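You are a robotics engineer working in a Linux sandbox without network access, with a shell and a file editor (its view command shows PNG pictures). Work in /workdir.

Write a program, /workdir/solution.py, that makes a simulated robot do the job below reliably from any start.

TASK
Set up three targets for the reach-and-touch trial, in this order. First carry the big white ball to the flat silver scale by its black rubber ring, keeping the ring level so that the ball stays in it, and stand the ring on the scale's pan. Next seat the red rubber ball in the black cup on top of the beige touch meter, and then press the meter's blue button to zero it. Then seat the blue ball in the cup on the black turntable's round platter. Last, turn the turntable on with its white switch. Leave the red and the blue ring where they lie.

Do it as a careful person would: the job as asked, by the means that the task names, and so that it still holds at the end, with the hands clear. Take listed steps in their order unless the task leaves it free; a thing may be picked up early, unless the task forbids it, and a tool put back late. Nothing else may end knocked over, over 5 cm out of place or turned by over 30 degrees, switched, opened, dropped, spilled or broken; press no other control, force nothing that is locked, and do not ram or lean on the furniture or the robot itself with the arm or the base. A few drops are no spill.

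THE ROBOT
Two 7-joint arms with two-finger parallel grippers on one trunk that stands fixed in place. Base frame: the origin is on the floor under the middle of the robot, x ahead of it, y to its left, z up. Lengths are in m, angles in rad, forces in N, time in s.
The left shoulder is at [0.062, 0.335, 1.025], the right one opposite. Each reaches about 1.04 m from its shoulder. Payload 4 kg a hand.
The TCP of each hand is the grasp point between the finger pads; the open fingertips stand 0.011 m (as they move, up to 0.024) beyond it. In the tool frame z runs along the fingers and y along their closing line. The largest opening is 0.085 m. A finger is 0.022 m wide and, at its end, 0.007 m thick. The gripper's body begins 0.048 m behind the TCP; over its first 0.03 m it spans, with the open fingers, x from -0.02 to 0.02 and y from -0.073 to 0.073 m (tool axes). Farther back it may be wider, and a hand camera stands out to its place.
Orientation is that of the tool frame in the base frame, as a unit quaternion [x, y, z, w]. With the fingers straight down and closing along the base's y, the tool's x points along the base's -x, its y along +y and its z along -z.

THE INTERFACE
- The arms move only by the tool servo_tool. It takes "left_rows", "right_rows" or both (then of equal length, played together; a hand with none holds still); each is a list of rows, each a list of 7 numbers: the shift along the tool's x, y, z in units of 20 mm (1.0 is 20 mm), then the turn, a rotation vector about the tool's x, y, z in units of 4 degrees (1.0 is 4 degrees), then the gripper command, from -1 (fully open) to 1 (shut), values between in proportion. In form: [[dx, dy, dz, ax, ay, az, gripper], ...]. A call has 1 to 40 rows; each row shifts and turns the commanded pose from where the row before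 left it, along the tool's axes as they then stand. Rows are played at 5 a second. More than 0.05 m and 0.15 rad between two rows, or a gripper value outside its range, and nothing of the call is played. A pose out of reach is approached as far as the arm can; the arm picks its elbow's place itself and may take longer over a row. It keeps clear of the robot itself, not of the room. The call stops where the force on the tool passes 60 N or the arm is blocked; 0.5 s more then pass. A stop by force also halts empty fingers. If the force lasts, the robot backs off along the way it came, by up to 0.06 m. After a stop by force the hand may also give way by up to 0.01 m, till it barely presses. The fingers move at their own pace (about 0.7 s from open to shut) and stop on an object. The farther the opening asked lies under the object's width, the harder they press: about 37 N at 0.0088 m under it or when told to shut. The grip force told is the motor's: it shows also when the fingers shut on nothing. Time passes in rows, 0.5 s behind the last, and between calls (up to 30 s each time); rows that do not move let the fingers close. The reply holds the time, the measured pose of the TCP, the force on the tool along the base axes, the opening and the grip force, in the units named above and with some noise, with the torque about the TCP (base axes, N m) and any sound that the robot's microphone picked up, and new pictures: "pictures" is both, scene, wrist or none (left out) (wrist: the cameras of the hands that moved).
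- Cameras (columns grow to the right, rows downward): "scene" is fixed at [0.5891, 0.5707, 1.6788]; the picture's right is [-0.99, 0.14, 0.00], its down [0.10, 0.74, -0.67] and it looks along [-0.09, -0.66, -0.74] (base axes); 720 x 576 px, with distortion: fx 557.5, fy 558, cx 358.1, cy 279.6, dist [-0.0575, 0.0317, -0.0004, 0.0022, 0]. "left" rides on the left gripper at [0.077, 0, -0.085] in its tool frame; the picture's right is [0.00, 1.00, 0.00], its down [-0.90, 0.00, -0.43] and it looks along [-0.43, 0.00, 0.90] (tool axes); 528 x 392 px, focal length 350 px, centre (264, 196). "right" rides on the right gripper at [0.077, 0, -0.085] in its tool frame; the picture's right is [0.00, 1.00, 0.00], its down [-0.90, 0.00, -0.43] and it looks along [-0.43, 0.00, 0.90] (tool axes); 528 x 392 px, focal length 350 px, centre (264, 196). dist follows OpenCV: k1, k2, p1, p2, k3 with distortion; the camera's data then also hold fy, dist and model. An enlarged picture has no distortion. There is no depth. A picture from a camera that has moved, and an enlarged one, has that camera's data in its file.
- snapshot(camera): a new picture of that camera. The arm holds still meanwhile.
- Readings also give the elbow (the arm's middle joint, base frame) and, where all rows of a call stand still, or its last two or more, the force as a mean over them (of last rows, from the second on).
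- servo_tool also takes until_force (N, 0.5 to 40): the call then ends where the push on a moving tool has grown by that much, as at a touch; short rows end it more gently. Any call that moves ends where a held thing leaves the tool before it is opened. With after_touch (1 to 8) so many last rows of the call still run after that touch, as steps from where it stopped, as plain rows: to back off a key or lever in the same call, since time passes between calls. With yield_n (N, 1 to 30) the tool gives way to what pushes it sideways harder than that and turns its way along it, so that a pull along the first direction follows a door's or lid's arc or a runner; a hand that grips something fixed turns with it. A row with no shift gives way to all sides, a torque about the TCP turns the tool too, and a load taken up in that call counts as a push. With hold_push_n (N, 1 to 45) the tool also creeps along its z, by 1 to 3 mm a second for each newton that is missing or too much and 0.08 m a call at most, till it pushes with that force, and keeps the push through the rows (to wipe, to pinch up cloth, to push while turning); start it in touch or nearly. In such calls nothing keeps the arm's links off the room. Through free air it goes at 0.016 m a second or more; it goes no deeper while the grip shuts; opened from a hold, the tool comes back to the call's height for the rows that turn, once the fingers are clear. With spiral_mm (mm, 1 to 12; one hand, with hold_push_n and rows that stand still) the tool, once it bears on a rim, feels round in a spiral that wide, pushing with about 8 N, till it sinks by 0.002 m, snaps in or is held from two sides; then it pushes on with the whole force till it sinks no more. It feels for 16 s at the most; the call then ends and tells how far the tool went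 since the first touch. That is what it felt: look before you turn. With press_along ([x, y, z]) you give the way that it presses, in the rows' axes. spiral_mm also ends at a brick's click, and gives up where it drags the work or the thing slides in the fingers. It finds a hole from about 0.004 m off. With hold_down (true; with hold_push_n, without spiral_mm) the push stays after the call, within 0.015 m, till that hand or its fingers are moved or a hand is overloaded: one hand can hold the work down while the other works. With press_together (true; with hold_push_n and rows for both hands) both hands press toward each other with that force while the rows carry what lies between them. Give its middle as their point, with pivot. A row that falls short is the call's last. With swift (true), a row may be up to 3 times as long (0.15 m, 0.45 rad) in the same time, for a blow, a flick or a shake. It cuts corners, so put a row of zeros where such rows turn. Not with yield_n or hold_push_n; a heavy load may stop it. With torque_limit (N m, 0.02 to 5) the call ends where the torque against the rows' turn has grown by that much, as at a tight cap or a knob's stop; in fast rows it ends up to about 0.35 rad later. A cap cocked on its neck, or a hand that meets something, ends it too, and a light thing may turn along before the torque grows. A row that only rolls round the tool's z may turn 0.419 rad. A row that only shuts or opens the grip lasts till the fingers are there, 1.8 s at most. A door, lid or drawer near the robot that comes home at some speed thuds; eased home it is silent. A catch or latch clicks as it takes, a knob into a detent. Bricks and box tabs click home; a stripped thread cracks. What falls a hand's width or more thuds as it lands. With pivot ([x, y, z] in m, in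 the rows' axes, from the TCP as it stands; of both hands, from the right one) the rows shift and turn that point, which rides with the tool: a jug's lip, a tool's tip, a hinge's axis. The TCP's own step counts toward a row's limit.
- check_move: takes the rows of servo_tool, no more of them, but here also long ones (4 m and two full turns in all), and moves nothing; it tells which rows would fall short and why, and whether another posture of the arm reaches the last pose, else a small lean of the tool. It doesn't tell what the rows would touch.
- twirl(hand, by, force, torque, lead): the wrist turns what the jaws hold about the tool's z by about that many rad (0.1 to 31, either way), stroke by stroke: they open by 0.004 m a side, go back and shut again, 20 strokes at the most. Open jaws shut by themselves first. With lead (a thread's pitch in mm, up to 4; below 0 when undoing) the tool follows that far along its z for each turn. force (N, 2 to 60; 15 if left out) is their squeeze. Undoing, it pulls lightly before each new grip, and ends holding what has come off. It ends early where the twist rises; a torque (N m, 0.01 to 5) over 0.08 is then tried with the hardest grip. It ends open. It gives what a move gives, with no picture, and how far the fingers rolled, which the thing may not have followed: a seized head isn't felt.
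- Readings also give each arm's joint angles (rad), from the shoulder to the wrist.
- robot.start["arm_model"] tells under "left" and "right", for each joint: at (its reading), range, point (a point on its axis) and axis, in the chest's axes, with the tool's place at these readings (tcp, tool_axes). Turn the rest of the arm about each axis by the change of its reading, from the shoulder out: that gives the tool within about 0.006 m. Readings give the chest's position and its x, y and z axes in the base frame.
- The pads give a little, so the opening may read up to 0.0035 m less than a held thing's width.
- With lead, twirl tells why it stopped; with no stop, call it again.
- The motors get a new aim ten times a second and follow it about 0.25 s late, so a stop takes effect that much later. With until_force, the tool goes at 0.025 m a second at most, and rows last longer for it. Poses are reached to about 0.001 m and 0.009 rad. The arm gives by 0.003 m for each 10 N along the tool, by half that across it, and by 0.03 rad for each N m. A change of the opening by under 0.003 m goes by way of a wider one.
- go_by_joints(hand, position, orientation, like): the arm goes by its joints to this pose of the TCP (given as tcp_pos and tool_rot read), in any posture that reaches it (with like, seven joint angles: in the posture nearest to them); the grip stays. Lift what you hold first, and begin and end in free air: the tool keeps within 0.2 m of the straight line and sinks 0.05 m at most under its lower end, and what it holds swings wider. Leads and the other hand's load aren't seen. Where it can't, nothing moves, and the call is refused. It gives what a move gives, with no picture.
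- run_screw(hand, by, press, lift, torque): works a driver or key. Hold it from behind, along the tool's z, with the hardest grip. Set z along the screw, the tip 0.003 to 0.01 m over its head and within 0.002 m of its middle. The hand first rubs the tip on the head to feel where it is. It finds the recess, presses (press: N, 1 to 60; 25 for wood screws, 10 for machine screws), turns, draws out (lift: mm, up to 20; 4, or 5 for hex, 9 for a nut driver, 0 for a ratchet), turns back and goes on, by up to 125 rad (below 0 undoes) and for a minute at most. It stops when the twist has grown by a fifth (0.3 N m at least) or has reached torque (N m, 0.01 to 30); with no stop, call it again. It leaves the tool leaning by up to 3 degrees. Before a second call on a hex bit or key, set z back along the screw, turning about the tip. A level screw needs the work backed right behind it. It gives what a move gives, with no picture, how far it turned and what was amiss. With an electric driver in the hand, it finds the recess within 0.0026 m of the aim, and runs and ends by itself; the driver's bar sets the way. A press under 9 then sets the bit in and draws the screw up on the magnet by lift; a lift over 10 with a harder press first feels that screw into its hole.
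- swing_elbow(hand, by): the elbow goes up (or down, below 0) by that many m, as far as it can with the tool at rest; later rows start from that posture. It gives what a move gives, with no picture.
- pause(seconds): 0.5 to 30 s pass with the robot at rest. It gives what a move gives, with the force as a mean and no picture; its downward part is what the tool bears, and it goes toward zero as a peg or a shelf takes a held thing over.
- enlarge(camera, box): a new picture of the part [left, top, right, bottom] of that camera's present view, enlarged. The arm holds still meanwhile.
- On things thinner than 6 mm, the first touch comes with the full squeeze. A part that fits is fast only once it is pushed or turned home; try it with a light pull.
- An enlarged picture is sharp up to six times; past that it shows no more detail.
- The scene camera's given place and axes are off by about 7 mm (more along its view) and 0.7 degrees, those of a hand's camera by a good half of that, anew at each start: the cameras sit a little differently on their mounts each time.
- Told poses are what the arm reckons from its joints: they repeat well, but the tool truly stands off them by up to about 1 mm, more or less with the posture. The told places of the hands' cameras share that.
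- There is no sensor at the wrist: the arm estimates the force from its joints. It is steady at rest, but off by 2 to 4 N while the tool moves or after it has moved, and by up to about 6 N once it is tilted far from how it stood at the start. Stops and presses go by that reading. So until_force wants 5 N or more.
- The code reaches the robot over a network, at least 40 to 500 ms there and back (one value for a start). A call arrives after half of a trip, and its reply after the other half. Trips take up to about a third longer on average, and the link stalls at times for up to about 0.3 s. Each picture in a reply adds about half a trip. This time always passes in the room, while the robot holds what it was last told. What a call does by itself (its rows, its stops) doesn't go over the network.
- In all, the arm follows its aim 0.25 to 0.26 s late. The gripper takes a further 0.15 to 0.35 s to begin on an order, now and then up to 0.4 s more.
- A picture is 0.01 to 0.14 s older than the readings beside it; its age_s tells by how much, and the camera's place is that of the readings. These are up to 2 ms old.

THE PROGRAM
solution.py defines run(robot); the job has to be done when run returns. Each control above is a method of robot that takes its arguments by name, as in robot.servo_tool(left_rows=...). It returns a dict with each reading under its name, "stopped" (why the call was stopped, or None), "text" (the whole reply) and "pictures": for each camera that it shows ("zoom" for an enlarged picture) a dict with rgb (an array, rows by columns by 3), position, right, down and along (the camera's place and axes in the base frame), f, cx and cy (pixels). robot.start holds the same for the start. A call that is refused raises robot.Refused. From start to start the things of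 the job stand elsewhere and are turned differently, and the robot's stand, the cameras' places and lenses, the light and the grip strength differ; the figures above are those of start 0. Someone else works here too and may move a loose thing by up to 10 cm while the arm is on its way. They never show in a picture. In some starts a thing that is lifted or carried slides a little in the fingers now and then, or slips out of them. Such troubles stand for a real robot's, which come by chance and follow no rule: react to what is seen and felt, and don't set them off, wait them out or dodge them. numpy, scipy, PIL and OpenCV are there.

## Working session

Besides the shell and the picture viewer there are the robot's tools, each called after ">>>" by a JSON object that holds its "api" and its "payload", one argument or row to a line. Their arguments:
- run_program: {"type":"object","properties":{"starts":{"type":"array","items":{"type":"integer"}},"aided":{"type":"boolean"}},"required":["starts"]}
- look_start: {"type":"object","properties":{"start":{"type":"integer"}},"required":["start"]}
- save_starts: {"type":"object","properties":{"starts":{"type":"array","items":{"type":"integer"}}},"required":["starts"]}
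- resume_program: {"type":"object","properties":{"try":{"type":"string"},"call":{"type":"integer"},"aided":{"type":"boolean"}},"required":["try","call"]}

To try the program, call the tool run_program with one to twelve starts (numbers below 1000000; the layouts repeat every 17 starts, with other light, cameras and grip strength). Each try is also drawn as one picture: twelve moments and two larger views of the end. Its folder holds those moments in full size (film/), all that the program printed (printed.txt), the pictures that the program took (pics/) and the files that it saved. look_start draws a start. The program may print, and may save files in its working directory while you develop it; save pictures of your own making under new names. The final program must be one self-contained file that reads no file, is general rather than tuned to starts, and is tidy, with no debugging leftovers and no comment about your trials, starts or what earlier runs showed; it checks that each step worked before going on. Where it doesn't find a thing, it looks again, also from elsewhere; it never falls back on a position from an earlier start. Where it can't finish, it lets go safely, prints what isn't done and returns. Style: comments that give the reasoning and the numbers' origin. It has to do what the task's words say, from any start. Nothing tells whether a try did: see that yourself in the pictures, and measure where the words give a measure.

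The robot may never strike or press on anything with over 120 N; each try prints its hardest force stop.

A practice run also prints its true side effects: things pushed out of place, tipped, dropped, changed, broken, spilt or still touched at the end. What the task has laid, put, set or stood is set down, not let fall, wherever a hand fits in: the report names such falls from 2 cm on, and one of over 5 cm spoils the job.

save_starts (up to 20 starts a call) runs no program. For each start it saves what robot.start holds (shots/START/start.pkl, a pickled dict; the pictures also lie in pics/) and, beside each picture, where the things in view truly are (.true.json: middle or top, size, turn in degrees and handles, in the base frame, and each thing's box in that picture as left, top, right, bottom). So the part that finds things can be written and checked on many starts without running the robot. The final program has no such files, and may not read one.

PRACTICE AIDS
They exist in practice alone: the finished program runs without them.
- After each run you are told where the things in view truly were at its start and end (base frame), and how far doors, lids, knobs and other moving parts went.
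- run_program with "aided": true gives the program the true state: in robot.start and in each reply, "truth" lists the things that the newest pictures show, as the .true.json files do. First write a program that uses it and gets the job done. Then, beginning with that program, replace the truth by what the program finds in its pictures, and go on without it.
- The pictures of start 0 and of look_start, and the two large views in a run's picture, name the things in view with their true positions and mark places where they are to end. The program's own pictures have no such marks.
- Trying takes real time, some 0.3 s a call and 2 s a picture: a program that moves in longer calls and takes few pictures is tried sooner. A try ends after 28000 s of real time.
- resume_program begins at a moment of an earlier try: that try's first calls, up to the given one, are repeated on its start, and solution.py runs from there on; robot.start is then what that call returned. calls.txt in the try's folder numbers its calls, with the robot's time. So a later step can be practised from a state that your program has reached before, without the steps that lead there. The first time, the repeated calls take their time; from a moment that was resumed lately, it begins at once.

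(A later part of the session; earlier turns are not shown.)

```bash
cd /workdir && sed -n 830,1230p solution.py
```

```text
            if apart(ball, last) < 0.03 and self.floor_under(ball) == self.floor_under(last):
                return view
        raise Trouble(f"the {name} ball can't be made out from close by")

    def look_again(self, hand, name, sightings=None):
        """Makes sure that a ball is still in its place, and makes that place surer.

        With a list of earlier sightings, all of them together mend the camera's mount too.
        """
        view = hand.look()
        ball, last = self.find(name, view), self.known[name]
        if ball is None or apart(ball, last) > 0.02:
            raise Trouble(f"the {name} ball isn't where it was")
        floor = self.floor_under(last)[1]
        if sightings is None:
            # Known heights are surer than the ball's size: it lies low, or on a ring's rim.
            heights = floor + RADIUS[name] + np.array([0, RING_HEIGHT])
            self.known[name] = view.slid(ball, heights[np.abs(heights - ball[2]).argmin()])
        else:
            sightings.append((view, ball))
            self.known[name] = hand.calibrate(
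                sightings, floor + (WHITE_ON_RING if name == "white" else RADIUS[name]))
        return self.known[name]

    def sight(self, hand, name):
        """Two sightings of a ball in its ring, with the hand turned between them."""
        sightings = [(self.look_closely(hand, name), self.known[name])]
        ball = self.known[name]
        turned = [camera_pose(ball, 0.22, hand.yaw_to(ball) + turn * hand.arm.mirror, slope)
                  for slope in (90, 75) for turn in (-50, 50, -30, 30)]
        hand.move(next((pose for pose in turned if hand.arm.ease(pose) > 0.25), hand.pose))
        self.look_again(hand, name, sightings)
        return sightings

    def find_things(self):
        """The cameras sit up to 1 cm off their told places, which each one has to learn."""
        self.survey()
        self.sight(self.right, "red")
        self.sight(self.left, "blue")

    # ------------------------------------------------------------------------ handling

    def roomiest(self, hand, options, blocks):
        """Of options (drawback, pose, ...), the one with most room to things and joints' ends.

        2 cm and 0.4 rad are room enough, also where the hand comes and goes; with that much,
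        the drawback decides.
        """
        def room(pose):
            return min(min(1, clearance(hand_spheres(there), blocks) / 0.02,
                           hand.arm.ease(there) / 0.4) for there in (pose, backed(pose, WITHDRAW)))

        best = max(options, key=lambda option: room(option[1]) - option[0])
        if room(best[1]) < 0.1:
            raise Trouble(f"there is no room for the {hand.side} hand")
        return best

    def pick_ball(self, hand, name):
        """Grips a ball from above, looking at it twice more on the way."""
        ball, radius = self.known[name], RADIUS[name]
        # A pitch of 72 puts the camera over the ball, where a ring doesn't shift its outline.
        options = [(abs(turn) / 3600 + (72 - pitch) / 100,
                    backed(Pose(ball, tool_axes(hand.yaw_to(ball) + turn, pitch)), DEPTH[name]))
                   for turn in range(-90, 91, 15) for pitch in (72, 62, 52, 42)]
        pose = self.roomiest(hand, options, self.blocks(name, self.floor_under(ball)[0]))[1]
        hand.travel(hand.overhead(backed(pose, 0.07)))
        self.look_again(hand, name)
        hand.move(backed(pose, 0.07), 0.025)
        ball = self.look_again(hand, name)
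        for deeper in (0, 0.002, 0.004):
            hand.move(backed(Pose(ball, pose.axes), DEPTH[name] - deeper),
                      within=0.001, until_force=15)
            # Asking for 8 mm under its width gives nearly the full squeeze.
            held = hand.take(name, ball, min(2 * radius, OPEN) - 0.008, BALL_HELD[name])
            if held:
                return
            hand.grip(OPEN)
        raise Trouble(f"the fingers get no hold on the {name} ball")

    def pose_to_put(self, hand, goal):
        """The pose that has the held ball at the goal, as steep as the arm easily reaches."""
        for pitch in range(72, 39, -4):
            axes = tool_axes(hand.yaw_to(goal), pitch)
            pose = Pose(goal - axes @ hand.load.middle, axes)
            if hand.arm.ease(shifted(pose, 0.04 * UP)) > 0.25:
                break
        return pose

    def carry(self, hand, goal):
        """Lifts the load until it clears all things by 15 mm, and takes it to the goal."""
        start, blocks = hand.pose, self.blocks(hand.load.name)
        for z in np.arange(min(SAFE, max(start.position[2], goal.position[2])), SAFE + 0.01, 0.005):
            ends = [Pose(at_height(pose.position, z), pose.axes) for pose in (start, goal)]
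            way = [between(*ends, share) for share in np.linspace(0, 1, 25)]
            if all(clearance(np.vstack([hand_spheres(pose), hand.load_at(pose)]), blocks) > 0.015
                   for pose in way):
                break
        if z > start.position[2] + 0.002:
            hand.move(ends[0], 0.01)
        hand.move(ends[1], 0.02)

    def set_down(self, hand, pose, unsure):
        """Lowers the load until it bears, within `unsure` of the pose, and lets go."""
        hand.move(shifted(pose, (unsure + 0.008) * UP), 0.01, within=0.0015)
        # The force reading wanders, so a touch counts only where there is something to touch.
        for _ in range(4):
            touched = hand.feel(UP * (pose.position[2] - unsure - 0.004 - hand.pose.position[2]))
            if not touched or hand.pose.position[2] < pose.position[2] + unsure:
                break
        if not touched:
            raise Trouble(f"nothing bears the {hand.side} hand's load")
        hand.release()

    def let_go(self):
        """Puts back whatever a hand still holds, and lifts both hands clear."""
        for hand in (self.left, self.right):
            try:
                if hand.holds():
                    if apart(hand.pose.position, hand.load.home.position) > 0.005:
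                        self.carry(hand, shifted(hand.load.home, 0.02 * UP))
                    self.set_down(hand, hand.load.home, 0.008)
                elif hand.load is not None:
                    # A lost thing is looked for first where it fell.
                    name = hand.load.name
                    self.known[name] = at_height(hand.pose.position, self.known[name][2])
                    hand.release()
                elif hand.pose.position[2] < TABLE + 0.14:
                    hand.move(backed(hand.pose, WITHDRAW), 0.01)
                hand.rise()
                if hand.opening < OPEN:
                    hand.grip(OPEN)
            except (Trouble, self.robot.Refused) as trouble:
                print(f"The {hand.side} hand isn't clear: {trouble}")

    # ------------------------------------------------------------------------ white ball

    def face_scale(self):
        """Posts the left camera by the scale, at another place each time."""
        self.left.travel(camera_pose(self.known["scale"].pan, 0.45, next(self.watch_yaws), 63))

    def watch_scale(self, *hidden):
        """The pan as the left camera sees it now, with the spheres that hide it left out."""
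        view = self.left.look()
        view.hide([*hand_spheres(self.right.pose), *hidden])
        scale = find_scale(view, self.known["meter"], self.known.pop("scale"))
        if scale is None:
            raise Trouble("the scale isn't where it was")
        self.known["scale"] = scale
        return scale.pan

    def place_on_pan(self):
        """The ring's place on the pan, and the hand's yaw there.

        The hand stays on the right, out of the left camera's sight line. The pan is 6 cm
        wider than the ring, which may stand a little aside if that gives the hand room.
        """
        places = [(abs(yaw - 55) / 3600 + 25 * abs(aside),
                   self.known["scale"].pan + aside * heading(yaw + 90), yaw)
                  for yaw in range(40, 116, 5) for aside in (-0.016, -0.008, 0, 0.008, 0.016)]
        return self.roomiest(self.right, [(drawback, ring_pose(foot, yaw), foot, yaw)
                                          for drawback, foot, yaw in places],
                             self.blocks("white", "scale"))[2:]

    def grip_ring(self, sightings):
        """Grips the ring under the white ball, and gives how far short of its middle."""
        hand = self.right
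        device, floor = self.floor_under(self.known["white"])

        def look_again():
            return at_height(self.look_again(hand, "white", sightings), floor)

        # Near the yaw that it will have on the pan, the hand has little to turn on the way.
        foot = at_height(self.known["white"], floor)
        yaw = self.roomiest(hand, [(abs(yaw - 55) / 3600, ring_pose(foot, yaw), yaw)
                                   for yaw in range(-45, 116, 5)], self.blocks("white", device))[2]
        hand.travel(hand.overhead(ring_pose(foot, yaw, 0.06)))
        hand.move(shifted(ring_pose(look_again(), yaw, 0.06), 0.07 * UP), 0.025)
        # The grip's height must be right to a millimetre, so feel for the table beside the
        # ring. Open fingers are shorter than gripping ones and touch it 2 mm lower.
        beside = ring_pose(look_again(), yaw, WITHDRAW)
        hand.move(shifted(beside, 0.004 * UP), until_force=15)
        touched = hand.feel(-0.011 * UP)
        level = touched * np.clip(hand.pose.position[2] - beside.position[2] + 0.002, -0.002, 0.002)
        hand.move(shifted(beside, (level + 0.002) * UP))
        foot = look_again() + level * UP

        short = RING_SHORT
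        for _ in range(4):
            hand.move(ring_pose(foot, yaw, short), 0.008, within=0.0007)
            held = hand.take("white", self.known["white"], RING_SQUEEZE, RING_HELD)
            if held:
                return short
            short += 0.004 if hand.reading("width") > RING_HELD[1] else -0.003
            hand.grip(OPEN)
        raise Trouble("the fingers get no hold on the ring")

    def carry_ring(self, sightings):
        """The right camera sees little but the ball, so the left one watches the scale."""
        hand = self.right
        pan = self.watch_scale()
        place = self.place_on_pan()
        short = self.grip_ring(sightings)

        def scale_stays():
            return apart(self.watch_scale(hand.load_at(hand.pose)), pan) < 0.01

        for _ in range(4):
            put = ring_pose(*place, short)
            self.carry(hand, shifted(put, 0.02 * UP))
            if scale_stays():
                hand.move(shifted(put, 0.02 * UP), 0.012)
                if scale_stays():
                    break
            pan, place = self.known["scale"].pan, self.place_on_pan()
        else:
            raise Trouble("the scale doesn't stay in its place")
        self.set_down(hand, put, 0.005)
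        self.known["white"] = place[0] + WHITE_ON_RING * UP

    def put_ball_back(self):
        """After a slip the white ball may lie beside its ring or on its rim: puts it back in."""
        hand = self.right
        self.left.park()
        self.look_closely(hand, "white")
        ball, floor = self.known["white"], self.floor_under(self.ring)[1]
        # The camera peers past the ball, first from the side where the ring was left.
        for turn in (0, 120, -120):
            spot = at_height(self.ring, floor) + 0.04 * heading(bearing(self.ring - ball) + turn)
            view = hand.look_at(spot, 0.32)
            rings = [ring for ring in find_rings(view, floor, self.ring, ball)
                     if all(apart(ring, self.known[name]) > 0.04 for name in ("red", "blue"))]
            if rings:
                break
        else:
            if on_rim(ball, floor):
                raise Trouble("the ring under the white ball can't be made out")
            return                          # the ball hides the ring, so it lies in it
        floor = self.floor_under(rings[0])[1]
        self.ring = view.slid(rings[0], floor + RING_HEIGHT / 2)
        self.pick_ball(hand, "white")
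        # Feeling for the seat would wedge the ball, so the hand stops 4 mm over it.
        seat = at_height(self.ring, floor + WHITE_ON_RING)
        put = self.pose_to_put(hand, seat + 0.004 * UP)
        self.carry(hand, shifted(put, 0.025 * UP))
        hand.move(put, until_force=10)
        hand.release()
        self.known["white"] = seat
        self.look_again(hand, "white")

    def weigh_white_ball(self):
        self.survey()
        if self.ring is not None:
            self.put_ball_back()
        if apart(self.known["white"], self.known["scale"].pan) > ON_PAN:
            sightings = self.sight(self.right, "white")
            self.face_scale()
            try:
                self.carry_ring(sightings)
            finally:
                self.ring = self.right.pose.position
        else:
            self.face_scale()
        self.right.rise()

        expected = self.known["white"]
        pan = self.watch_scale([*expected, RADIUS["white"]])
        # Against the polished pan the ball's edge may be the brighter or the darker side.
        view = self.left.look()
        ball, support = fit_outline(view, view.light, expected, RADIUS["white"], True, 0,
                                    (0.25, 0.12, 0.06))
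        if support < 0.45 or abs(ball[2] - expected[2]) > 0.03:
            raise Trouble("the white ball isn't seen where it was put")
        self.known["white"] = view.slid(ball, expected[2])
        if apart(self.known["white"], pan) > ON_PAN:
            raise Trouble("the white ball isn't on the pan")

    # ------------------------------------------------------------------------ small balls

    def seat_ball(self, hand, name, device, rim, seat):
        radius = RADIUS[name]
        self.survey()
        self.other(hand).park()
        self.look_closely(hand, name)
        cup = self.known[device].cup
        if apart(self.known[name], cup) < 0.015:
            return
        self.pick_ball(hand, name)
        # 6 cm short of the cup, the camera sees it over the ball.
        put = self.pose_to_put(hand, at_height(cup, seat + radius))
        self.carry(hand, shifted(put, 0.035 * UP - 0.06 * heading(hand.yaw_to(cup))))
        view, load = hand.look(), hand.load_at(hand.pose)
        ball, support = fit_outline(view, view.tint(name), load[:3], radius, True, 1,
                                    (0.35, 0.15, 0.06))
        view.hide([[*ball, load[3]]])
        cups = find_cups(view, rim, cup, 0.03)
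        if support < 0.45 or not cups:
            raise Trouble(f"the {name} ball and its cup aren't both seen")
        # The ball may have slid in the fingers: the picture tells how far sideways, and the
        # touch will tell how far down.
        goal = at_height(cups[0], seat + radius)
        put = shifted(hand.pose, goal - view.slid(ball, load[2]))
        hand.move(shifted(put, 0.035 * UP), 0.02)
        self.set_down(hand, put, 0.012)

        self.known[name] = goal
        hand.move(backed(hand.pose, 0.06))
        if apart(self.look_again(hand, name), goal) > 0.012:
            raise Trouble(f"the {name} ball isn't seen in the cup")

    def seat_red_ball(self):
        self.seat_ball(self.right, "red", "meter", METER_RIM, METER_SEAT)

    def seat_blue_ball(self):
        self.seat_ball(self.left, "blue", "turntable", PLATTER_RIM, PLATTER_SEAT)

    # ------------------------------------------------------------------------ controls

    def zero_meter(self):
        hand, rough = self.right, self.known["meter"].button
        for turn in (0, 25, -25):
            buttons = [button for button in find_buttons(hand.look_at(rough, 0.24, turn))
                       if apart(button, rough) < 0.025]
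            if buttons:
                break
        else:
            raise Trouble("the zero button isn't seen from close by")
        # The shut fingers lean a little, for reach. Their lowest edge, 11 mm off the tool's
        # axis, comes down 2 mm before the button's middle.
        axes = tool_axes(hand.yaw_to(rough), 78)
        touch = Pose(buttons[0] - fingertip(0) * axes[:, 2] + 0.009 * axes[:, 0], axes)
        hand.grip(0)
        hand.move(shifted(touch, 0.008 * UP), 0.02, within=0.0015)
        # The button sinks 4 mm under a few N and clicks near the bottom.
        hand.feel(-0.018 * UP, force=10)
        clicked = "click" in hand.reply["text"]
        hand.move(shifted(touch, 0.03 * UP))
        hand.grip(OPEN)
        if not clicked:
            raise Trouble("the zero button didn't click")

    def platter_turns(self):
        """Whether the blue ball goes round the platter's middle, as it does in its cup."""
        hand, platter = self.left, self.known["turntable"].platter
        views = [hand.look_at(platter, 0.32)]
        self.robot.pause(seconds=0.7)
        views.append(hand.look())
        balls = [find_small_ball(view, "blue", PLATTER_SEAT) for view in views]
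        if any(ball is None or abs(apart(ball, platter) - CUP_ORBIT) > 0.02 for ball in balls):
            raise Trouble("the blue ball isn't seen on the platter")
        return apart(*balls) > 0.006

    def switch_on(self):
        hand, turntable = self.left, self.known["turntable"]
        for turn in (0, 25, -25):
            pivot = find_switch(hand.look_at(turntable.switch, 0.24, turn),
                                turntable.switch, turntable.yaw)
            if pivot is not None:
                break
        else:
            raise Trouble("the white switch isn't seen from close by")
        # The lever leans 14 mm forward and stands 18 mm high. The shut fingers come down
        # 28 mm before its pivot, to 10 mm over the lid, and push it back.
        backward, axes = heading(turntable.yaw), tool_axes(turntable.yaw, 82)
        corner = pivot - 0.028 * backward + 0.01 * UP
        ready = Pose(corner - fingertip(0) * axes[:, 2] - 0.011 * axes[:, 0], axes)
        hand.grip(0)
        hand.move(shifted(ready, 0.03 * UP))
        hand.move(ready, within=0.0015, until_force=15)
        hand.feel(0.033 * backward, force=10)
        hand.move(shifted(ready, 0.01 * backward + 0.03 * UP), 0.015)
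        hand.grip(OPEN)
        if not self.platter_turns():
            raise Trouble("the platter doesn't turn")
        hand.park()


def run(robot):
    job = Job(robot)
    steps = [("find the things", job.find_things),
             ("stand the white ball's ring on the scale", job.weigh_white_ball),
             ("seat the red ball on the meter", job.seat_red_ball),
             ("zero the meter", job.zero_meter),
             ("seat the blue ball on the turntable", job.seat_blue_ball),
             ("switch the turntable on", job.switch_on)]
    for number, (name, step) in enumerate(steps):
        # Each try of a step begins with empty hands and a fresh look.
        for _ in range(TRIES):
            try:
                step()
                print(f"Done: {name}")
                break
            except (Trouble, robot.Refused) as trouble:
                print(f"Trying to {name}: {trouble}")
                job.let_go()
        else:
            print("Not done: " + "; ".join(name for name, _ in steps[number:]))
            return
```

>>> {"api": "run_program", "payload": {
  "starts": [200,201,202,203,204,205,206,207,208,209,210,211]
}}

```text
start 200: the program ran to its end; ended at 260 s after 156 calls; force stops 0; side effects: ball ring was dropped, not set down; rubber ball ring was let fall 6 cm into its place; picture: runs/020_start200/film.png
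truly, at the start (base frame, m): rubber ball ring middle [0.71, -0.27, 0.857], turned -90.0 degrees; bench scale pan top [0.419, -0.02, 0.868], turned -90.0 degrees; red ball middle [0.52, -0.23, 0.88], turned -90.0 degrees; touch meter seat top [0.76, -0.02, 0.917], turned -90.0 degrees; zero button middle [0.629, -0.065, 0.909], slid to -0.0 (shut 0.0, open 0.004); blue ball middle [0.48, 0.23, 0.878], turned -90.0 degrees; turntable cup top [0.775, 0.195, 0.914], turned -90.0 degrees; turntable switch middle [0.622, 0.32, 0.905], turned to -25.0 degrees (shut -25.0, open 25.0); rubber ball ring middle [0.48, 0.23, 0.857], turned -90.0 degrees; bench scale tare button middle [0.315, -0.075, 0.869], slid to -0.0 (shut 0.0, open 0.002); rubber ball ring middle [0.52, -0.23, 0.857], turned -90.0 degrees; bench scale middle [0.401, -0.02, 0.859], turned -90.0 degrees; speed dial middle [0.628, 0.17, 0.91], turned to -50.0 degrees (shut -50.0, open 50.0); touch meter switch middle [0.633, 0.028, 0.91], turned to 25.0 degrees (shut -25.0, open 25.0); white ball middle [0.71, -0.27, 0.902], turned -90.0 degrees; touch probe middle [0.391, 0.489, 0.86], turned -90.0 degrees
truly, at the end (base frame, m): rubber ball ring middle [0.665, -0.25, 0.857], turned -94.0 degrees; bench scale pan top [0.419, -0.02, 0.868], turned -90.0 degrees; red ball middle [0.52, -0.23, 0.88], turned -90.0 degrees; touch meter seat top [0.76, -0.02, 0.917], turned -90.0 degrees; zero button middle [0.629, -0.065, 0.909], slid to -0.0 (shut 0.0, open 0.004); blue ball middle [0.48, 0.23, 0.878], turned -90.0 degrees; turntable cup top [0.775, 0.195, 0.914], turned -90.0 degrees; turntable switch middle [0.622, 0.32, 0.905], turned to -25.0 degrees (shut -25.0, open 25.0); white ball middle [0.724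, -0.166, 0.9], turned 46.0 degrees; touch meter cup middle [0.76, -0.02, 0.92], slid to 0.0 (shut -0.001, open 0.006); touch meter switch middle [0.633, 0.028, 0.91], turned to 25.0 degrees (shut -25.0, open 25.0); rubber ball ring middle [0.52, -0.23, 0.857], turned -90.0 degrees; touch probe middle [0.391, 0.489, 0.86], turned -90.0 degrees; lens cap middle [0.92, 0.055, 0.902], turned -88.0 degrees; touch meter cord middle [0.945, -0.025, 0.859]; rubber ball ring middle [0.48, 0.23, 0.857], turned -90.0 degrees
truly, parts that move: zero button slides from 0 (shut) to 4 (open) mm: -0 at the start, -0 to -0 on the way, -0 at the end; turntable switch turns from -25 (shut) to 25 (open) degrees: -25 at the start, -25 to -25 on the way, -25 at the end; bench scale tare button slides from 0 (shut) to 2 (open) mm: -0 at the start, -0 to -0 on the way, -0 at the end; speed dial turns from -50 (shut) to 50 (open) degrees: -50 at the start, -50 to -50 on the way, -50 at the end; touch meter switch turns from -25 (shut) to 25 (open) degrees: 25 at the start, 25 to 25 on the way, 25 at the end; turntable platter turns from 0 (shut) to 360 (open) degrees: 0 at the start, 0 to 0 on the way, 0 at the end; touch meter cup slides from -1 (shut) to 6 (open) mm: 0 at the start, 0 to 0 on the way, 0 at the end
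Done: find the things
Trying to stand the white ball's ring on the scale: the right hand was stopped: stopped in row 8 (right hand): the held thing left the tool; the commanded pose is now the measured one
Trying to stand the white ball's ring on the scale: the right hand was stopped: stopped in row 4 (right hand): the held thing left the tool; the commanded pose is now the measured one
Trying to stand the white ball's ring on the scale: the right hand was stopped: stopped in row 4 (right hand): the held thing left the tool; the commanded pose is now the measured one
Trying to stand the white ball's ring on the scale: the right hand was stopped: stopped in row 4 (right hand): the held thing left the tool; the commanded pose is now the measured one
Trying to stand the white ball's ring on the scale: the right hand was stopped: stopped in row 4 (right hand): the held thing left the tool; the commanded pose is now the measured one
Trying to stand the white ball's ring on the scale: the right hand was stopped: stopped in row 4 (right hand): the held thing left the tool; the commanded pose is now the measured one
Not done: stand the white ball's ring on the scale; seat the red ball on the meter; zero the meter; seat the blue ball on the turntable; switch the turntable on

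start 201: the program ran to its end; ended at 275 s after 131 calls; force stops 0; side effects: none; picture: runs/020_start201/film.png
truly, at the start (base frame, m): rubber ball ring middle [0.66, -0.27, 0.857], turned -90.0 degrees; bench scale pan top [0.438, -0.056, 0.868], turned -90.0 degrees; red ball middle [0.47, -0.23, 0.88], turned -90.0 degrees; touch meter seat top [0.71, -0.02, 0.917], turned -90.0 degrees; zero button middle [0.579, -0.065, 0.909], slid to -0.0 (shut 0.0, open 0.004); blue ball middle [0.43, 0.23, 0.878], turned -90.0 degrees; turntable cup top [0.725, 0.195, 0.914], turned -90.0 degrees; turntable switch middle [0.572, 0.32, 0.905], turned to -25.0 degrees (shut -25.0, open 25.0); rubber ball ring middle [0.43, 0.23, 0.857], turned -90.0 degrees; bench scale tare button middle [0.334, -0.111, 0.869], slid to -0.0 (shut 0.0, open 0.002); speed dial middle [0.578, 0.17, 0.91], turned to -50.0 degrees (shut -50.0, open 50.0); bench scale middle [0.42, -0.056, 0.859], turned -90.0 degrees; touch meter switch middle [0.583, 0.028, 0.91], turned to 25.0 degrees (shut -25.0, open 25.0); rubber ball ring middle [0.47, -0.23, 0.857], turned -90.0 degrees
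truly, at the end (base frame, m): rubber ball ring middle [0.439, -0.057, 0.875], turned -65.0 degrees; red ball middle [0.711, -0.02, 0.947], turned -64.0 degrees; touch meter seat top [0.71, -0.02, 0.917], turned -90.0 degrees; zero button middle [0.579, -0.065, 0.909], slid to -0.0 (shut 0.0, open 0.004); blue ball middle [0.728, 0.285, 0.941], turned 145.0 degrees; turntable cup top [0.731, 0.284, 0.914], turned 82.0 degrees; turntable switch middle [0.582, 0.32, 0.905], turned to 25.0 degrees (shut -25.0, open 25.0); reset button middle [0.68, 0.435, 0.899], slid to -0.0 (shut 0.0, open 0.004); roll timer switch middle [0.673, 0.505, 0.9], turned to -25.0 degrees (shut -25.0, open 25.0); touch probe middle [0.41, 0.453, 0.86], turned -90.0 degrees; turntable platter middle [0.726, 0.247, 0.906], turned to 892.1 degrees (shut 0.0, open 360.0); speed dial middle [0.578, 0.17, 0.91], turned to -50.0 degrees (shut -50.0, open 50.0); rubber ball ring middle [0.47, -0.23, 0.857], turned -90.0 degrees; rubber ball ring middle [0.43, 0.23, 0.857], turned -90.0 degrees
truly, parts that move: zero button slides from 0 (shut) to 4 (open) mm: -0 at the start, -0 to 3.6 on the way, -0 at the end; turntable switch turns from -25 (shut) to 25 (open) degrees: -25 at the start, -25 to 25 on the way, 25 at the end; bench scale tare button slides from 0 (shut) to 2 (open) mm: -0 at the start, -0 to -0 on the way, -0 at the end; speed dial turns from -50 (shut) to 50 (open) degrees: -50 at the start, -50 to -50 on the way, -50 at the end; touch meter switch turns from -25 (shut) to 25 (open) degrees: 25 at the start, 25 to 25 on the way, 25 at the end; turntable platter turns from 0 (shut) to 360 (open) degrees: 0 at the start, 0 to 892.1 on the way, 892.1 at the end; touch meter cup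 slides from -1 (shut) to 6 (open) mm: 0 at the start, 0 to 2.2 on the way, 0.8 at the end; roll timer switch turns from -25 (shut) to 25 (open) degrees: -25 at the start, -25 to -25 on the way, -25 at the end
Done: find the things
Done: stand the white ball's ring on the scale
Done: seat the red ball on the meter
Done: zero the meter
Done: seat the blue ball on the turntable
Done: switch the turntable on

start 202: the program ran to its end; ended at 254 s after 116 calls; force stops 0; side effects: none; picture: runs/020_start202/film.png
truly, at the start (base frame, m): rubber ball ring middle [0.66, -0.32, 0.857], turned -90.0 degrees; bench scale pan top [0.438, -0.116, 0.868], turned -90.0 degrees; red ball middle [0.47, -0.28, 0.88], turned -90.0 degrees; touch meter seat top [0.71, -0.07, 0.917], turned -90.0 degrees; zero button middle [0.579, -0.115, 0.909], slid to -0.0 (shut 0.0, open 0.004); blue ball middle [0.43, 0.18, 0.878], turned -90.0 degrees; turntable cup top [0.725, 0.145, 0.914], turned -90.0 degrees; turntable switch middle [0.572, 0.27, 0.905], turned to -25.0 degrees (shut -25.0, open 25.0); speed dial middle [0.578, 0.12, 0.91], turned to -50.0 degrees (shut -50.0, open 50.0); rubber ball ring middle [0.43, 0.18, 0.857], turned -90.0 degrees; touch meter switch middle [0.583, -0.022, 0.91], turned to 25.0 degrees (shut -25.0, open 25.0); bench scale tare button middle [0.334, -0.171, 0.869], slid to -0.0 (shut 0.0, open 0.002); bench scale middle [0.42, -0.116, 0.859], turned -90.0 degrees; turntable platter middle [0.725, 0.182, 0.906], turned to 0.0 degrees (shut 0.0, open 360.0); touch probe middle [0.41, 0.393, 0.86], turned -90.0 degrees; rubber ball ring middle [0.47, -0.28, 0.857], turned -90.0 degrees
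truly, at the end (base frame, m): rubber ball ring middle [0.44, -0.116, 0.875], turned -70.0 degrees; red ball middle [0.71, -0.07, 0.947], turned -45.0 degrees; touch meter seat top [0.71, -0.07, 0.917], turned -90.0 degrees; zero button middle [0.579, -0.115, 0.909], slid to -0.0 (shut 0.0, open 0.004); blue ball middle [0.77, 0.196, 0.941], turned 59.0 degrees; turntable cup top [0.77, 0.195, 0.914], turned 7.0 degrees; turntable switch middle [0.582, 0.27, 0.905], turned to 25.0 degrees (shut -25.0, open 25.0); roll timer switch middle [0.673, 0.455, 0.9], turned to -25.0 degrees (shut -25.0, open 25.0); reset button middle [0.68, 0.385, 0.899], slid to -0.0 (shut 0.0, open 0.004); touch probe middle [0.41, 0.393, 0.86], turned -90.0 degrees; rubber ball ring middle [0.47, -0.28, 0.857], turned -90.0 degrees; turntable platter middle [0.733, 0.191, 0.906], turned to 816.7 degrees (shut 0.0, open 360.0); speed dial middle [0.578, 0.12, 0.91], turned to -50.0 degrees (shut -50.0, open 50.0); rubber ball ring middle [0.43, 0.18, 0.857], turned -90.0 degrees; white ball middle [0.44, -0.116, 0.92], turned -76.0 degrees
truly, parts that move: zero button slides from 0 (shut) to 4 (open) mm: -0 at the start, -0 to 3.6 on the way, -0 at the end; turntable switch turns from -25 (shut) to 25 (open) degrees: -25 at the start, -25 to 25 on the way, 25 at the end; speed dial turns from -50 (shut) to 50 (open) degrees: -50 at the start, -50 to -50 on the way, -50 at the end; touch meter switch turns from -25 (shut) to 25 (open) degrees: 25 at the start, 25 to 25 on the way, 25 at the end; bench scale tare button slides from 0 (shut) to 2 (open) mm: -0 at the start, -0 to -0 on the way, -0 at the end; turntable platter turns from 0 (shut) to 360 (open) degrees: 0 at the start,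 -0.5 to 816.7 on the way, 816.7 at the end; touch meter cup slides from -1 (shut) to 6 (open) mm: 0 at the start, 0 to 1.8 on the way, 0.8 at the end; reset button slides from 0 (shut) to 4 (open) mm: -0 at the start, -0 to -0 on the way, -0 at the end
Done: find the things
Done: stand the white ball's ring on the scale
Done: seat the red ball on the meter
Done: zero the meter
Done: seat the blue ball on the turntable
Done: switch the turntable on

start 203: the program ran to its end; ended at 249 s after 118 calls; force stops 0; side effects: none; picture: runs/020_start203/film.png
truly, at the start (base frame, m): rubber ball ring middle [0.71, -0.27, 0.857], turned -90.0 degrees; bench scale pan top [0.488, -0.083, 0.868], turned -90.0 degrees; red ball middle [0.52, -0.23, 0.88], turned -90.0 degrees; touch meter seat top [0.76, -0.02, 0.917], turned -90.0 degrees; zero button middle [0.629, -0.065, 0.909], slid to -0.0 (shut 0.0, open 0.004); blue ball middle [0.48, 0.23, 0.878], turned -90.0 degrees; turntable cup top [0.775, 0.195, 0.914], turned -90.0 degrees; turntable switch middle [0.622, 0.32, 0.905], turned to -25.0 degrees (shut -25.0, open 25.0); rubber ball ring middle [0.48, 0.23, 0.857], turned -90.0 degrees; speed dial middle [0.628, 0.17, 0.91], turned to -50.0 degrees (shut -50.0, open 50.0); touch meter switch middle [0.633, 0.028, 0.91], turned to 25.0 degrees (shut -25.0, open 25.0); bench scale middle [0.47, -0.083, 0.859], turned -90.0 degrees; bench scale tare button middle [0.384, -0.138, 0.869], slid to -0.0 (shut 0.0, open 0.002)
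truly, at the end (base frame, m): rubber ball ring middle [0.49, -0.085, 0.875], turned -80.0 degrees; red ball middle [0.759, -0.02, 0.947], turned -109.0 degrees; touch meter seat top [0.76, -0.02, 0.917], turned -90.0 degrees; zero button middle [0.629, -0.065, 0.909], slid to -0.0 (shut 0.0, open 0.004); blue ball middle [0.817, 0.255, 0.941], turned 26.0 degrees; turntable cup top [0.816, 0.258, 0.914], turned 23.0 degrees; turntable switch middle [0.632, 0.32, 0.905], turned to 25.0 degrees (shut -25.0, open 25.0); touch probe middle [0.46, 0.426, 0.86], turned -90.0 degrees; roll timer switch middle [0.723, 0.505, 0.9], turned to -25.0 degrees (shut -25.0, open 25.0); reset button middle [0.73, 0.435, 0.899], slid to -0.0 (shut 0.0, open 0.004); rubber ball ring middle [0.52, -0.23, 0.857], turned -90.0 degrees; rubber ball ring middle [0.48, 0.23, 0.857], turned -90.0 degrees; speed dial middle [0.628, 0.17, 0.91], turned to -50.0 degrees (shut -50.0, open 50.0); turntable platter middle [0.782, 0.243, 0.906], turned to 833.4 degrees (shut 0.0, open 360.0); white ball middle [0.49, -0.085, 0.92], turned -80.0 degrees
truly, parts that move: zero button slides from 0 (shut) to 4 (open) mm: -0 at the start, -0 to 4 on the way, -0 at the end; turntable switch turns from -25 (shut) to 25 (open) degrees: -25 at the start, -25 to 25 on the way, 25 at the end; speed dial turns from -50 (shut) to 50 (open) degrees: -50 at the start, -50 to -50 on the way, -50 at the end; touch meter switch turns from -25 (shut) to 25 (open) degrees: 25 at the start, 25 to 25 on the way, 25 at the end; bench scale tare button slides from 0 (shut) to 2 (open) mm: -0 at the start, -0 to -0 on the way, -0 at the end; turntable platter turns from 0 (shut) to 360 (open) degrees: 0 at the start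, 0 to 833.4 on the way, 833.4 at the end; touch meter cup slides from -1 (shut) to 6 (open) mm: 0 at the start, 0 to 2.4 on the way, 0.8 at the end; reset button slides from 0 (shut) to 4 (open) mm: -0 at the start, -0 to -0 on the way, -0 at the end
Done: find the things
Done: stand the white ball's ring on the scale
Done: seat the red ball on the meter
Done: zero the meter
Done: seat the blue ball on the turntable
Done: switch the turntable on

start 204: the program ran to its end; ended at 263 s after 115 calls; force stops 0; side effects: none; picture: runs/020_start204/film.png
truly, at the start (base frame, m): rubber ball ring middle [0.76, -0.32, 0.857], turned -90.0 degrees; bench scale pan top [0.538, -0.103, 0.868], turned -90.0 degrees; red ball middle [0.57, -0.28, 0.88], turned -90.0 degrees; touch meter seat top [0.81, -0.07, 0.917], turned -90.0 degrees; zero button middle [0.679, -0.115, 0.909], slid to -0.0 (shut 0.0, open 0.004); blue ball middle [0.53, 0.18, 0.878], turned -90.0 degrees; turntable cup top [0.825, 0.145, 0.914], turned -90.0 degrees; turntable switch middle [0.672, 0.27, 0.905], turned to -25.0 degrees (shut -25.0, open 25.0); rubber ball ring middle [0.53, 0.18, 0.857], turned -90.0 degrees; speed dial middle [0.678, 0.12, 0.91], turned to -50.0 degrees (shut -50.0, open 50.0); touch meter switch middle [0.683, -0.022, 0.91], turned to 25.0 degrees (shut -25.0, open 25.0); bench scale middle [0.52, -0.103, 0.859], turned -90.0 degrees; bench scale tare button middle [0.434, -0.158, 0.869], slid to -0.0 (shut 0.0, open 0.002); touch probe middle [0.51, 0.406, 0.86], turned -90.0 degrees
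truly, at the end (base frame, m): rubber ball ring middle [0.539, -0.098, 0.875], turned -75.0 degrees; red ball middle [0.812, -0.071, 0.947], turned -76.0 degrees; touch meter seat top [0.81, -0.07, 0.917], turned -90.0 degrees; zero button middle [0.679, -0.115, 0.909], slid to -0.0 (shut 0.0, open 0.004); blue ball middle [0.796, 0.155, 0.941], turned -126.0 degrees; turntable cup top [0.795, 0.156, 0.914], turned -131.0 degrees; turntable switch middle [0.682, 0.27, 0.905], turned to 25.0 degrees (shut -25.0, open 25.0); touch probe middle [0.51, 0.406, 0.86], turned -90.0 degrees; roll timer switch middle [0.773, 0.455, 0.9], turned to -25.0 degrees (shut -25.0, open 25.0); rubber ball ring middle [0.57, -0.28, 0.857], turned -90.0 degrees; reset button middle [0.78, 0.385, 0.899], slid to -0.0 (shut 0.0, open 0.004); rubber ball ring middle [0.53, 0.18, 0.857], turned -90.0 degrees; white ball middle [0.539, -0.098, 0.92], turned -78.0 degrees; bench scale tare button middle [0.434, -0.158, 0.869], slid to -0.0 (shut 0.0, open 0.002); speed dial middle [0.678, 0.12, 0.91], turned to -50.0 degrees (shut -50.0, open 50.0)
truly, parts that move: zero button slides from 0 (shut) to 4 (open) mm: -0 at the start, -0 to 4 on the way, -0 at the end; turntable switch turns from -25 (shut) to 25 (open) degrees: -25 at the start, -25 to 25 on the way, 25 at the end; speed dial turns from -50 (shut) to 50 (open) degrees: -50 at the start, -50 to -50 on the way, -50 at the end; touch meter switch turns from -25 (shut) to 25 (open) degrees: 25 at the start, 25 to 25 on the way, 25 at the end; bench scale tare button slides from 0 (shut) to 2 (open) mm: -0 at the start, -0 to -0 on the way, -0 at the end; turntable platter turns from 0 (shut) to 360 (open) degrees: 0 at the start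, -0.3 to 785.2 on the way, 785.2 at the end; touch meter cup slides from -1 (shut) to 6 (open) mm: 0 at the start, 0 to 2.2 on the way, 0.8 at the end; reset button slides from 0 (shut) to 4 (open) mm: -0 at the start, -0 to -0 on the way, -0 at the end
Done: find the things
Done: stand the white ball's ring on the scale
Done: seat the red ball on the meter
Done: zero the meter
Done: seat the blue ball on the turntable
Done: switch the turntable on

start 205: the program ran to its end; ended at 236 s after 119 calls; force stops 0; side effects: none; picture: runs/020_start205/film.png
truly, at the start (base frame, m): rubber ball ring middle [0.71, -0.27, 0.857], turned -90.0 degrees; bench scale pan top [0.488, 0.068, 0.868], turned -90.0 degrees; red ball middle [0.52, -0.23, 0.88], turned -90.0 degrees; touch meter seat top [0.76, -0.02, 0.917], turned -90.0 degrees; zero button middle [0.629, -0.065, 0.909], slid to -0.0 (shut 0.0, open 0.004); blue ball middle [0.48, 0.23, 0.878], turned -90.0 degrees; turntable cup top [0.775, 0.195, 0.914], turned -90.0 degrees; turntable switch middle [0.622, 0.32, 0.905], turned to -25.0 degrees (shut -25.0, open 25.0); bench scale tare button middle [0.384, 0.013, 0.869], slid to -0.0 (shut 0.0, open 0.002); bench scale middle [0.47, 0.068, 0.859], turned -90.0 degrees; rubber ball ring middle [0.48, 0.23, 0.857], turned -90.0 degrees; speed dial middle [0.628, 0.17, 0.91], turned to -50.0 degrees (shut -50.0, open 50.0); rubber ball ring middle [0.52, -0.23, 0.857], turned -90.0 degrees; touch meter switch middle [0.633, 0.028, 0.91], turned to 25.0 degrees (shut -25.0, open 25.0)
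truly, at the end (base frame, m): rubber ball ring middle [0.49, 0.066, 0.875], turned -65.0 degrees; red ball middle [0.759, -0.019, 0.947], turned -79.0 degrees; touch meter seat top [0.76, -0.02, 0.917], turned -90.0 degrees; zero button middle [0.629, -0.065, 0.909], slid to -0.0 (shut 0.0, open 0.004); blue ball middle [0.79, 0.198, 0.941], turned -71.0 degrees; turntable cup top [0.788, 0.197, 0.914], turned -74.0 degrees; turntable switch middle [0.632, 0.32, 0.905], turned to 25.0 degrees (shut -25.0, open 25.0); roll timer switch middle [0.723, 0.505, 0.9], turned to -25.0 degrees (shut -25.0, open 25.0); reset button middle [0.73, 0.435, 0.899], slid to -0.0 (shut 0.0, open 0.004); rubber ball ring middle [0.52, -0.23, 0.857], turned -90.0 degrees; rubber ball ring middle [0.48, 0.23, 0.857], turned -90.0 degrees; speed dial middle [0.628, 0.17, 0.91], turned to -50.0 degrees (shut -50.0, open 50.0); turntable platter middle [0.777, 0.232, 0.906], turned to 736.4 degrees (shut 0.0, open 360.0)
truly, parts that move: zero button slides from 0 (shut) to 4 (open) mm: -0 at the start, -0 to 4 on the way, -0 at the end; turntable switch turns from -25 (shut) to 25 (open) degrees: -25 at the start, -25 to 25 on the way, 25 at the end; bench scale tare button slides from 0 (shut) to 2 (open) mm: -0 at the start, -0 to -0 on the way, -0 at the end; speed dial turns from -50 (shut) to 50 (open) degrees: -50 at the start, -50 to -50 on the way, -50 at the end; touch meter switch turns from -25 (shut) to 25 (open) degrees: 25 at the start, 25 to 25 on the way, 25 at the end; turntable platter turns from 0 (shut) to 360 (open) degrees: 0 at the start, 0 to 736.4 on the way, 736.4 at the end; touch meter cup slides from -1 (shut) to 6 (open) mm: 0 at the start, 0 to 2.5 on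 the way, 0.8 at the end; reset button slides from 0 (shut) to 4 (open) mm: -0 at the start, -0 to -0 on the way, -0 at the end
Done: find the things
Done: stand the white ball's ring on the scale
Done: seat the red ball on the meter
Done: zero the meter
Done: seat the blue ball on the turntable
Done: switch the turntable on

start 206: the program ran to its end; ended at 239 s after 117 calls; force stops 0; side effects: none; picture: runs/020_start206/film.png
truly, at the start (base frame, m): rubber ball ring middle [0.66, -0.37, 0.857], turned -90.0 degrees; bench scale pan top [0.438, -0.075, 0.868], turned -90.0 degrees; red ball middle [0.47, -0.33, 0.88], turned -90.0 degrees; touch meter seat top [0.71, -0.12, 0.917], turned -90.0 degrees; zero button middle [0.579, -0.165, 0.909], slid to -0.0 (shut 0.0, open 0.004); blue ball middle [0.43, 0.13, 0.878], turned -90.0 degrees; turntable cup top [0.725, 0.095, 0.914], turned -90.0 degrees; turntable switch middle [0.572, 0.22, 0.905], turned to -25.0 degrees (shut -25.0, open 25.0); rubber ball ring middle [0.43, 0.13, 0.857], turned -90.0 degrees; bench scale tare button middle [0.334, -0.13, 0.869], slid to -0.0 (shut 0.0, open 0.002); speed dial middle [0.578, 0.07, 0.91], turned to -50.0 degrees (shut -50.0, open 50.0); bench scale middle [0.42, -0.075, 0.859], turned -90.0 degrees; rubber ball ring middle [0.47, -0.33, 0.857], turned -90.0 degrees; touch meter switch middle [0.583, -0.072, 0.91], turned to 25.0 degrees (shut -25.0, open 25.0); white ball middle [0.66, -0.37, 0.902], turned -90.0 degrees; turntable platter middle [0.725, 0.132, 0.906], turned to 0.0 degrees (shut 0.0, open 360.0)
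truly, at the end (base frame, m): rubber ball ring middle [0.436, -0.073, 0.875], turned -55.0 degrees; red ball middle [0.71, -0.12, 0.947], turned -42.0 degrees; touch meter seat top [0.71, -0.12, 0.917], turned -90.0 degrees; zero button middle [0.579, -0.165, 0.909], slid to -0.0 (shut 0.0, open 0.004); blue ball middle [0.746, 0.181, 0.941], turned 80.0 degrees; turntable cup top [0.75, 0.178, 0.914], turned 56.0 degrees; turntable switch middle [0.582, 0.22, 0.905], turned to 25.0 degrees (shut -25.0, open 25.0); roll timer switch middle [0.673, 0.405, 0.9], turned to -25.0 degrees (shut -25.0, open 25.0); reset button middle [0.68, 0.335, 0.899], slid to -0.0 (shut 0.0, open 0.004); touch probe middle [0.41, 0.434, 0.86], turned -90.0 degrees; rubber ball ring middle [0.47, -0.33, 0.857], turned -90.0 degrees; turntable platter middle [0.729, 0.146, 0.906], turned to 866.5 degrees (shut 0.0, open 360.0); touch meter cup middle [0.71, -0.12, 0.919], slid to 0.0008 (shut -0.001, open 0.006); touch meter switch middle [0.583, -0.072, 0.91], turned to 25.0 degrees (shut -25.0, open 25.0); speed dial middle [0.578, 0.07, 0.91], turned to -50.0 degrees (shut -50.0, open 50.0)
truly, parts that move: zero button slides from 0 (shut) to 4 (open) mm: -0 at the start, -0 to 3.7 on the way, -0 at the end; turntable switch turns from -25 (shut) to 25 (open) degrees: -25 at the start, -25 to 25 on the way, 25 at the end; bench scale tare button slides from 0 (shut) to 2 (open) mm: -0 at the start, -0 to -0 on the way, -0 at the end; speed dial turns from -50 (shut) to 50 (open) degrees: -50 at the start, -50 to -50 on the way, -50 at the end; touch meter switch turns from -25 (shut) to 25 (open) degrees: 25 at the start, 25 to 25 on the way, 25 at the end; turntable platter turns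 from 0 (shut) to 360 (open) degrees: 0 at the start, 0 to 866.5 on the way, 866.5 at the end; reset button slides from 0 (shut) to 4 (open) mm: -0 at the start, -0 to -0 on the way, -0 at the end; touch meter cup slides from -1 (shut) to 6 (open) mm: 0 at the start, 0 to 2.3 on the way, 0.8 at the end
Done: find the things
Done: stand the white ball's ring on the scale
Done: seat the red ball on the meter
Done: zero the meter
Done: seat the blue ball on the turntable
Done: switch the turntable on

start 207: the program ran to its end; ended at 268 s after 131 calls; force stops 0; side effects: none; picture: runs/020_start207/film.png
truly, at the start (base frame, m): rubber ball ring middle [0.66, -0.27, 0.857], turned -90.0 degrees; bench scale pan top [0.438, 0.014, 0.868], turned -90.0 degrees; red ball middle [0.47, -0.23, 0.88], turned -90.0 degrees; touch meter seat top [0.71, -0.02, 0.917], turned -90.0 degrees; zero button middle [0.579, -0.065, 0.909], slid to -0.0 (shut 0.0, open 0.004); blue ball middle [0.43, 0.23, 0.878], turned -90.0 degrees; turntable cup top [0.725, 0.195, 0.914], turned -90.0 degrees; turntable switch middle [0.572, 0.32, 0.905], turned to -25.0 degrees (shut -25.0, open 25.0); rubber ball ring middle [0.43, 0.23, 0.857], turned -90.0 degrees; speed dial middle [0.578, 0.17, 0.91], turned to -50.0 degrees (shut -50.0, open 50.0); bench scale middle [0.42, 0.014, 0.859], turned -90.0 degrees; bench scale tare button middle [0.334, -0.041, 0.869], slid to -0.0 (shut 0.0, open 0.002); touch meter switch middle [0.583, 0.028, 0.91], turned to 25.0 degrees (shut -25.0, open 25.0)
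truly, at the end (base frame, m): rubber ball ring middle [0.439, 0.013, 0.875], turned -55.0 degrees; red ball middle [0.709, -0.02, 0.947], turned -64.0 degrees; touch meter seat top [0.71, -0.02, 0.917], turned -90.0 degrees; zero button middle [0.579, -0.065, 0.909], slid to -0.0 (shut 0.0, open 0.004); blue ball middle [0.764, 0.265, 0.941], turned 99.0 degrees; turntable cup top [0.762, 0.266, 0.914], turned 35.0 degrees; turntable switch middle [0.582, 0.32, 0.905], turned to 25.0 degrees (shut -25.0, open 25.0); reset button middle [0.68, 0.435, 0.899], slid to -0.0 (shut 0.0, open 0.004); roll timer switch middle [0.673, 0.505, 0.9], turned to -25.0 degrees (shut -25.0, open 25.0); touch probe middle [0.41, 0.523, 0.86], turned -90.0 degrees; turntable platter middle [0.731, 0.244, 0.906], turned to 844.6 degrees (shut 0.0, open 360.0); speed dial middle [0.578, 0.17, 0.91], turned to -50.0 degrees (shut -50.0, open 50.0); rubber ball ring middle [0.47, -0.23, 0.857], turned -90.0 degrees; rubber ball ring middle [0.43, 0.23, 0.857], turned -90.0 degrees
truly, parts that move: zero button slides from 0 (shut) to 4 (open) mm: -0 at the start, -0 to 4 on the way, -0 at the end; turntable switch turns from -25 (shut) to 25 (open) degrees: -25 at the start, -25 to 25 on the way, 25 at the end; speed dial turns from -50 (shut) to 50 (open) degrees: -50 at the start, -50 to -50 on the way, -50 at the end; bench scale tare button slides from 0 (shut) to 2 (open) mm: -0 at the start, -0 to -0 on the way, -0 at the end; touch meter switch turns from -25 (shut) to 25 (open) degrees: 25 at the start, 25 to 25 on the way, 25 at the end; turntable platter turns from 0 (shut) to 360 (open) degrees: 0 at the start, -0.3 to 844.6 on the way, 844.6 at the end; touch meter cup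 slides from -1 (shut) to 6 (open) mm: 0 at the start, 0 to 2.2 on the way, 0.8 at the end; roll timer switch turns from -25 (shut) to 25 (open) degrees: -25 at the start, -25 to -25 on the way, -25 at the end
Done: find the things
Done: stand the white ball's ring on the scale
Done: seat the red ball on the meter
Done: zero the meter
Done: seat the blue ball on the turntable
Done: switch the turntable on

start 208: the program ran to its end; ended at 361 s after 119 calls; force stops 0; side effects: none; picture: runs/020_start208/film.png
truly, at the start (base frame, m): rubber ball ring middle [0.71, -0.32, 0.857], turned -90.0 degrees; bench scale pan top [0.488, -0.14, 0.868], turned -90.0 degrees; red ball middle [0.52, -0.28, 0.88], turned -90.0 degrees; touch meter seat top [0.76, -0.07, 0.917], turned -90.0 degrees; zero button middle [0.629, -0.115, 0.909], slid to -0.0 (shut 0.0, open 0.004); blue ball middle [0.48, 0.18, 0.878], turned -90.0 degrees; turntable cup top [0.775, 0.145, 0.914], turned -90.0 degrees; turntable switch middle [0.622, 0.27, 0.905], turned to -25.0 degrees (shut -25.0, open 25.0); rubber ball ring middle [0.48, 0.18, 0.857], turned -90.0 degrees; speed dial middle [0.628, 0.12, 0.91], turned to -50.0 degrees (shut -50.0, open 50.0); touch meter switch middle [0.633, -0.022, 0.91], turned to 25.0 degrees (shut -25.0, open 25.0)
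truly, at the end (base frame, m): rubber ball ring middle [0.71, -0.32, 0.857], turned -90.0 degrees; bench scale pan top [0.488, -0.14, 0.868], turned -90.0 degrees; red ball middle [0.52, -0.28, 0.88], turned -90.0 degrees; touch meter seat top [0.76, -0.07, 0.917], turned -90.0 degrees; zero button middle [0.629, -0.115, 0.909], slid to -0.0 (shut 0.0, open 0.004); blue ball middle [0.48, 0.18, 0.878], turned -90.0 degrees; turntable cup top [0.775, 0.145, 0.914], turned -90.0 degrees; turntable switch middle [0.622, 0.27, 0.905], turned to -25.0 degrees (shut -25.0, open 25.0); roll timer switch middle [0.723, 0.455, 0.9], turned to -25.0 degrees (shut -25.0, open 25.0); reset button middle [0.73, 0.385, 0.899], slid to -0.0 (shut 0.0, open 0.004); touch meter switch middle [0.633, -0.022, 0.91], turned to 25.0 degrees (shut -25.0, open 25.0); speed dial middle [0.628, 0.12, 0.91], turned to -50.0 degrees (shut -50.0, open 50.0); touch meter cup middle [0.76, -0.07, 0.92], slid to 0.0 (shut -0.001, open 0.006); wooden ball middle [0.652, 0.599, 0.879], turned -90.0 degrees; bench scale middle [0.47, -0.14, 0.859], turned -90.0 degrees; turntable platter middle [0.775, 0.182, 0.906], turned to 0.0 degrees (shut 0.0, open 360.0)
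truly, parts that move: zero button slides from 0 (shut) to 4 (open) mm: -0 at the start, -0 to -0 on the way, -0 at the end; turntable switch turns from -25 (shut) to 25 (open) degrees: -25 at the start, -25 to -25 on the way, -25 at the end; speed dial turns from -50 (shut) to 50 (open) degrees: -50 at the start, -50 to -50 on the way, -50 at the end; touch meter switch turns from -25 (shut) to 25 (open) degrees: 25 at the start, 25 to 25 on the way, 25 at the end; turntable platter turns from 0 (shut) to 360 (open) degrees: 0 at the start, 0 to 0 on the way, 0 at the end; touch meter cup slides from -1 (shut) to 6 (open) mm: 0 at the start, 0 to 0 on the way, 0 at the end; reset button slides from 0 (shut) to 4 (open) mm: -0 at the start, -0 to -0 on the way, -0 at the end; roll timer switch turns from -25 (shut) to 25 (open) degrees: -25 at the start, -25 to -25 on the way, -25 at the end
Trying to find the things: not found anywhere: scale
Trying to find the things: not found anywhere: scale
Trying to find the things: not found anywhere: scale
Trying to find the things: not found anywhere: scale
Trying to find the things: not found anywhere: scale
Trying to find the things: not found anywhere: scale
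Not done: find the things; stand the white ball's ring on the scale; seat the red ball on the meter; zero the meter; seat the blue ball on the turntable; switch the turntable on

start 209: the program ran to its end; ended at 279 s after 138 calls; force stops 0; side effects: none; picture: runs/020_start209/film.png
truly, at the start (base frame, m): rubber ball ring middle [0.66, -0.27, 0.857], turned -90.0 degrees; bench scale pan top [0.438, 0.086, 0.868], turned -90.0 degrees; red ball middle [0.47, -0.23, 0.88], turned -90.0 degrees; touch meter seat top [0.71, -0.02, 0.917], turned -90.0 degrees; zero button middle [0.579, -0.065, 0.909], slid to -0.0 (shut 0.0, open 0.004); blue ball middle [0.43, 0.23, 0.878], turned -90.0 degrees; turntable cup top [0.725, 0.195, 0.914], turned -90.0 degrees; turntable switch middle [0.572, 0.32, 0.905], turned to -25.0 degrees (shut -25.0, open 25.0); bench scale middle [0.42, 0.086, 0.859], turned -90.0 degrees; bench scale tare button middle [0.334, 0.031, 0.869], slid to -0.0 (shut 0.0, open 0.002); rubber ball ring middle [0.43, 0.23, 0.857], turned -90.0 degrees; speed dial middle [0.578, 0.17, 0.91], turned to -50.0 degrees (shut -50.0, open 50.0); touch meter switch middle [0.583, 0.028, 0.91], turned to 25.0 degrees (shut -25.0, open 25.0); rubber ball ring middle [0.47, -0.23, 0.857], turned -90.0 degrees
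truly, at the end (base frame, m): rubber ball ring middle [0.44, 0.089, 0.875], turned -61.0 degrees; red ball middle [0.71, -0.02, 0.947], turned -63.0 degrees; touch meter seat top [0.71, -0.02, 0.917], turned -90.0 degrees; zero button middle [0.579, -0.065, 0.909], slid to -0.0 (shut 0.0, open 0.004); blue ball middle [0.739, 0.196, 0.941], turned -12.0 degrees; turntable cup top [0.736, 0.196, 0.914], turned -76.0 degrees; turntable switch middle [0.582, 0.32, 0.905], turned to 25.0 degrees (shut -25.0, open 25.0); reset button middle [0.68, 0.435, 0.899], slid to -0.0 (shut 0.0, open 0.004); speed dial middle [0.578, 0.17, 0.91], turned to -50.0 degrees (shut -50.0, open 50.0); turntable platter middle [0.727, 0.232, 0.906], turned to 734.3 degrees (shut 0.0, open 360.0); rubber ball ring middle [0.47, -0.23, 0.857], turned -90.0 degrees; rubber ball ring middle [0.43, 0.23, 0.857], turned -90.0 degrees; white ball middle [0.44, 0.089, 0.92], turned -53.0 degrees
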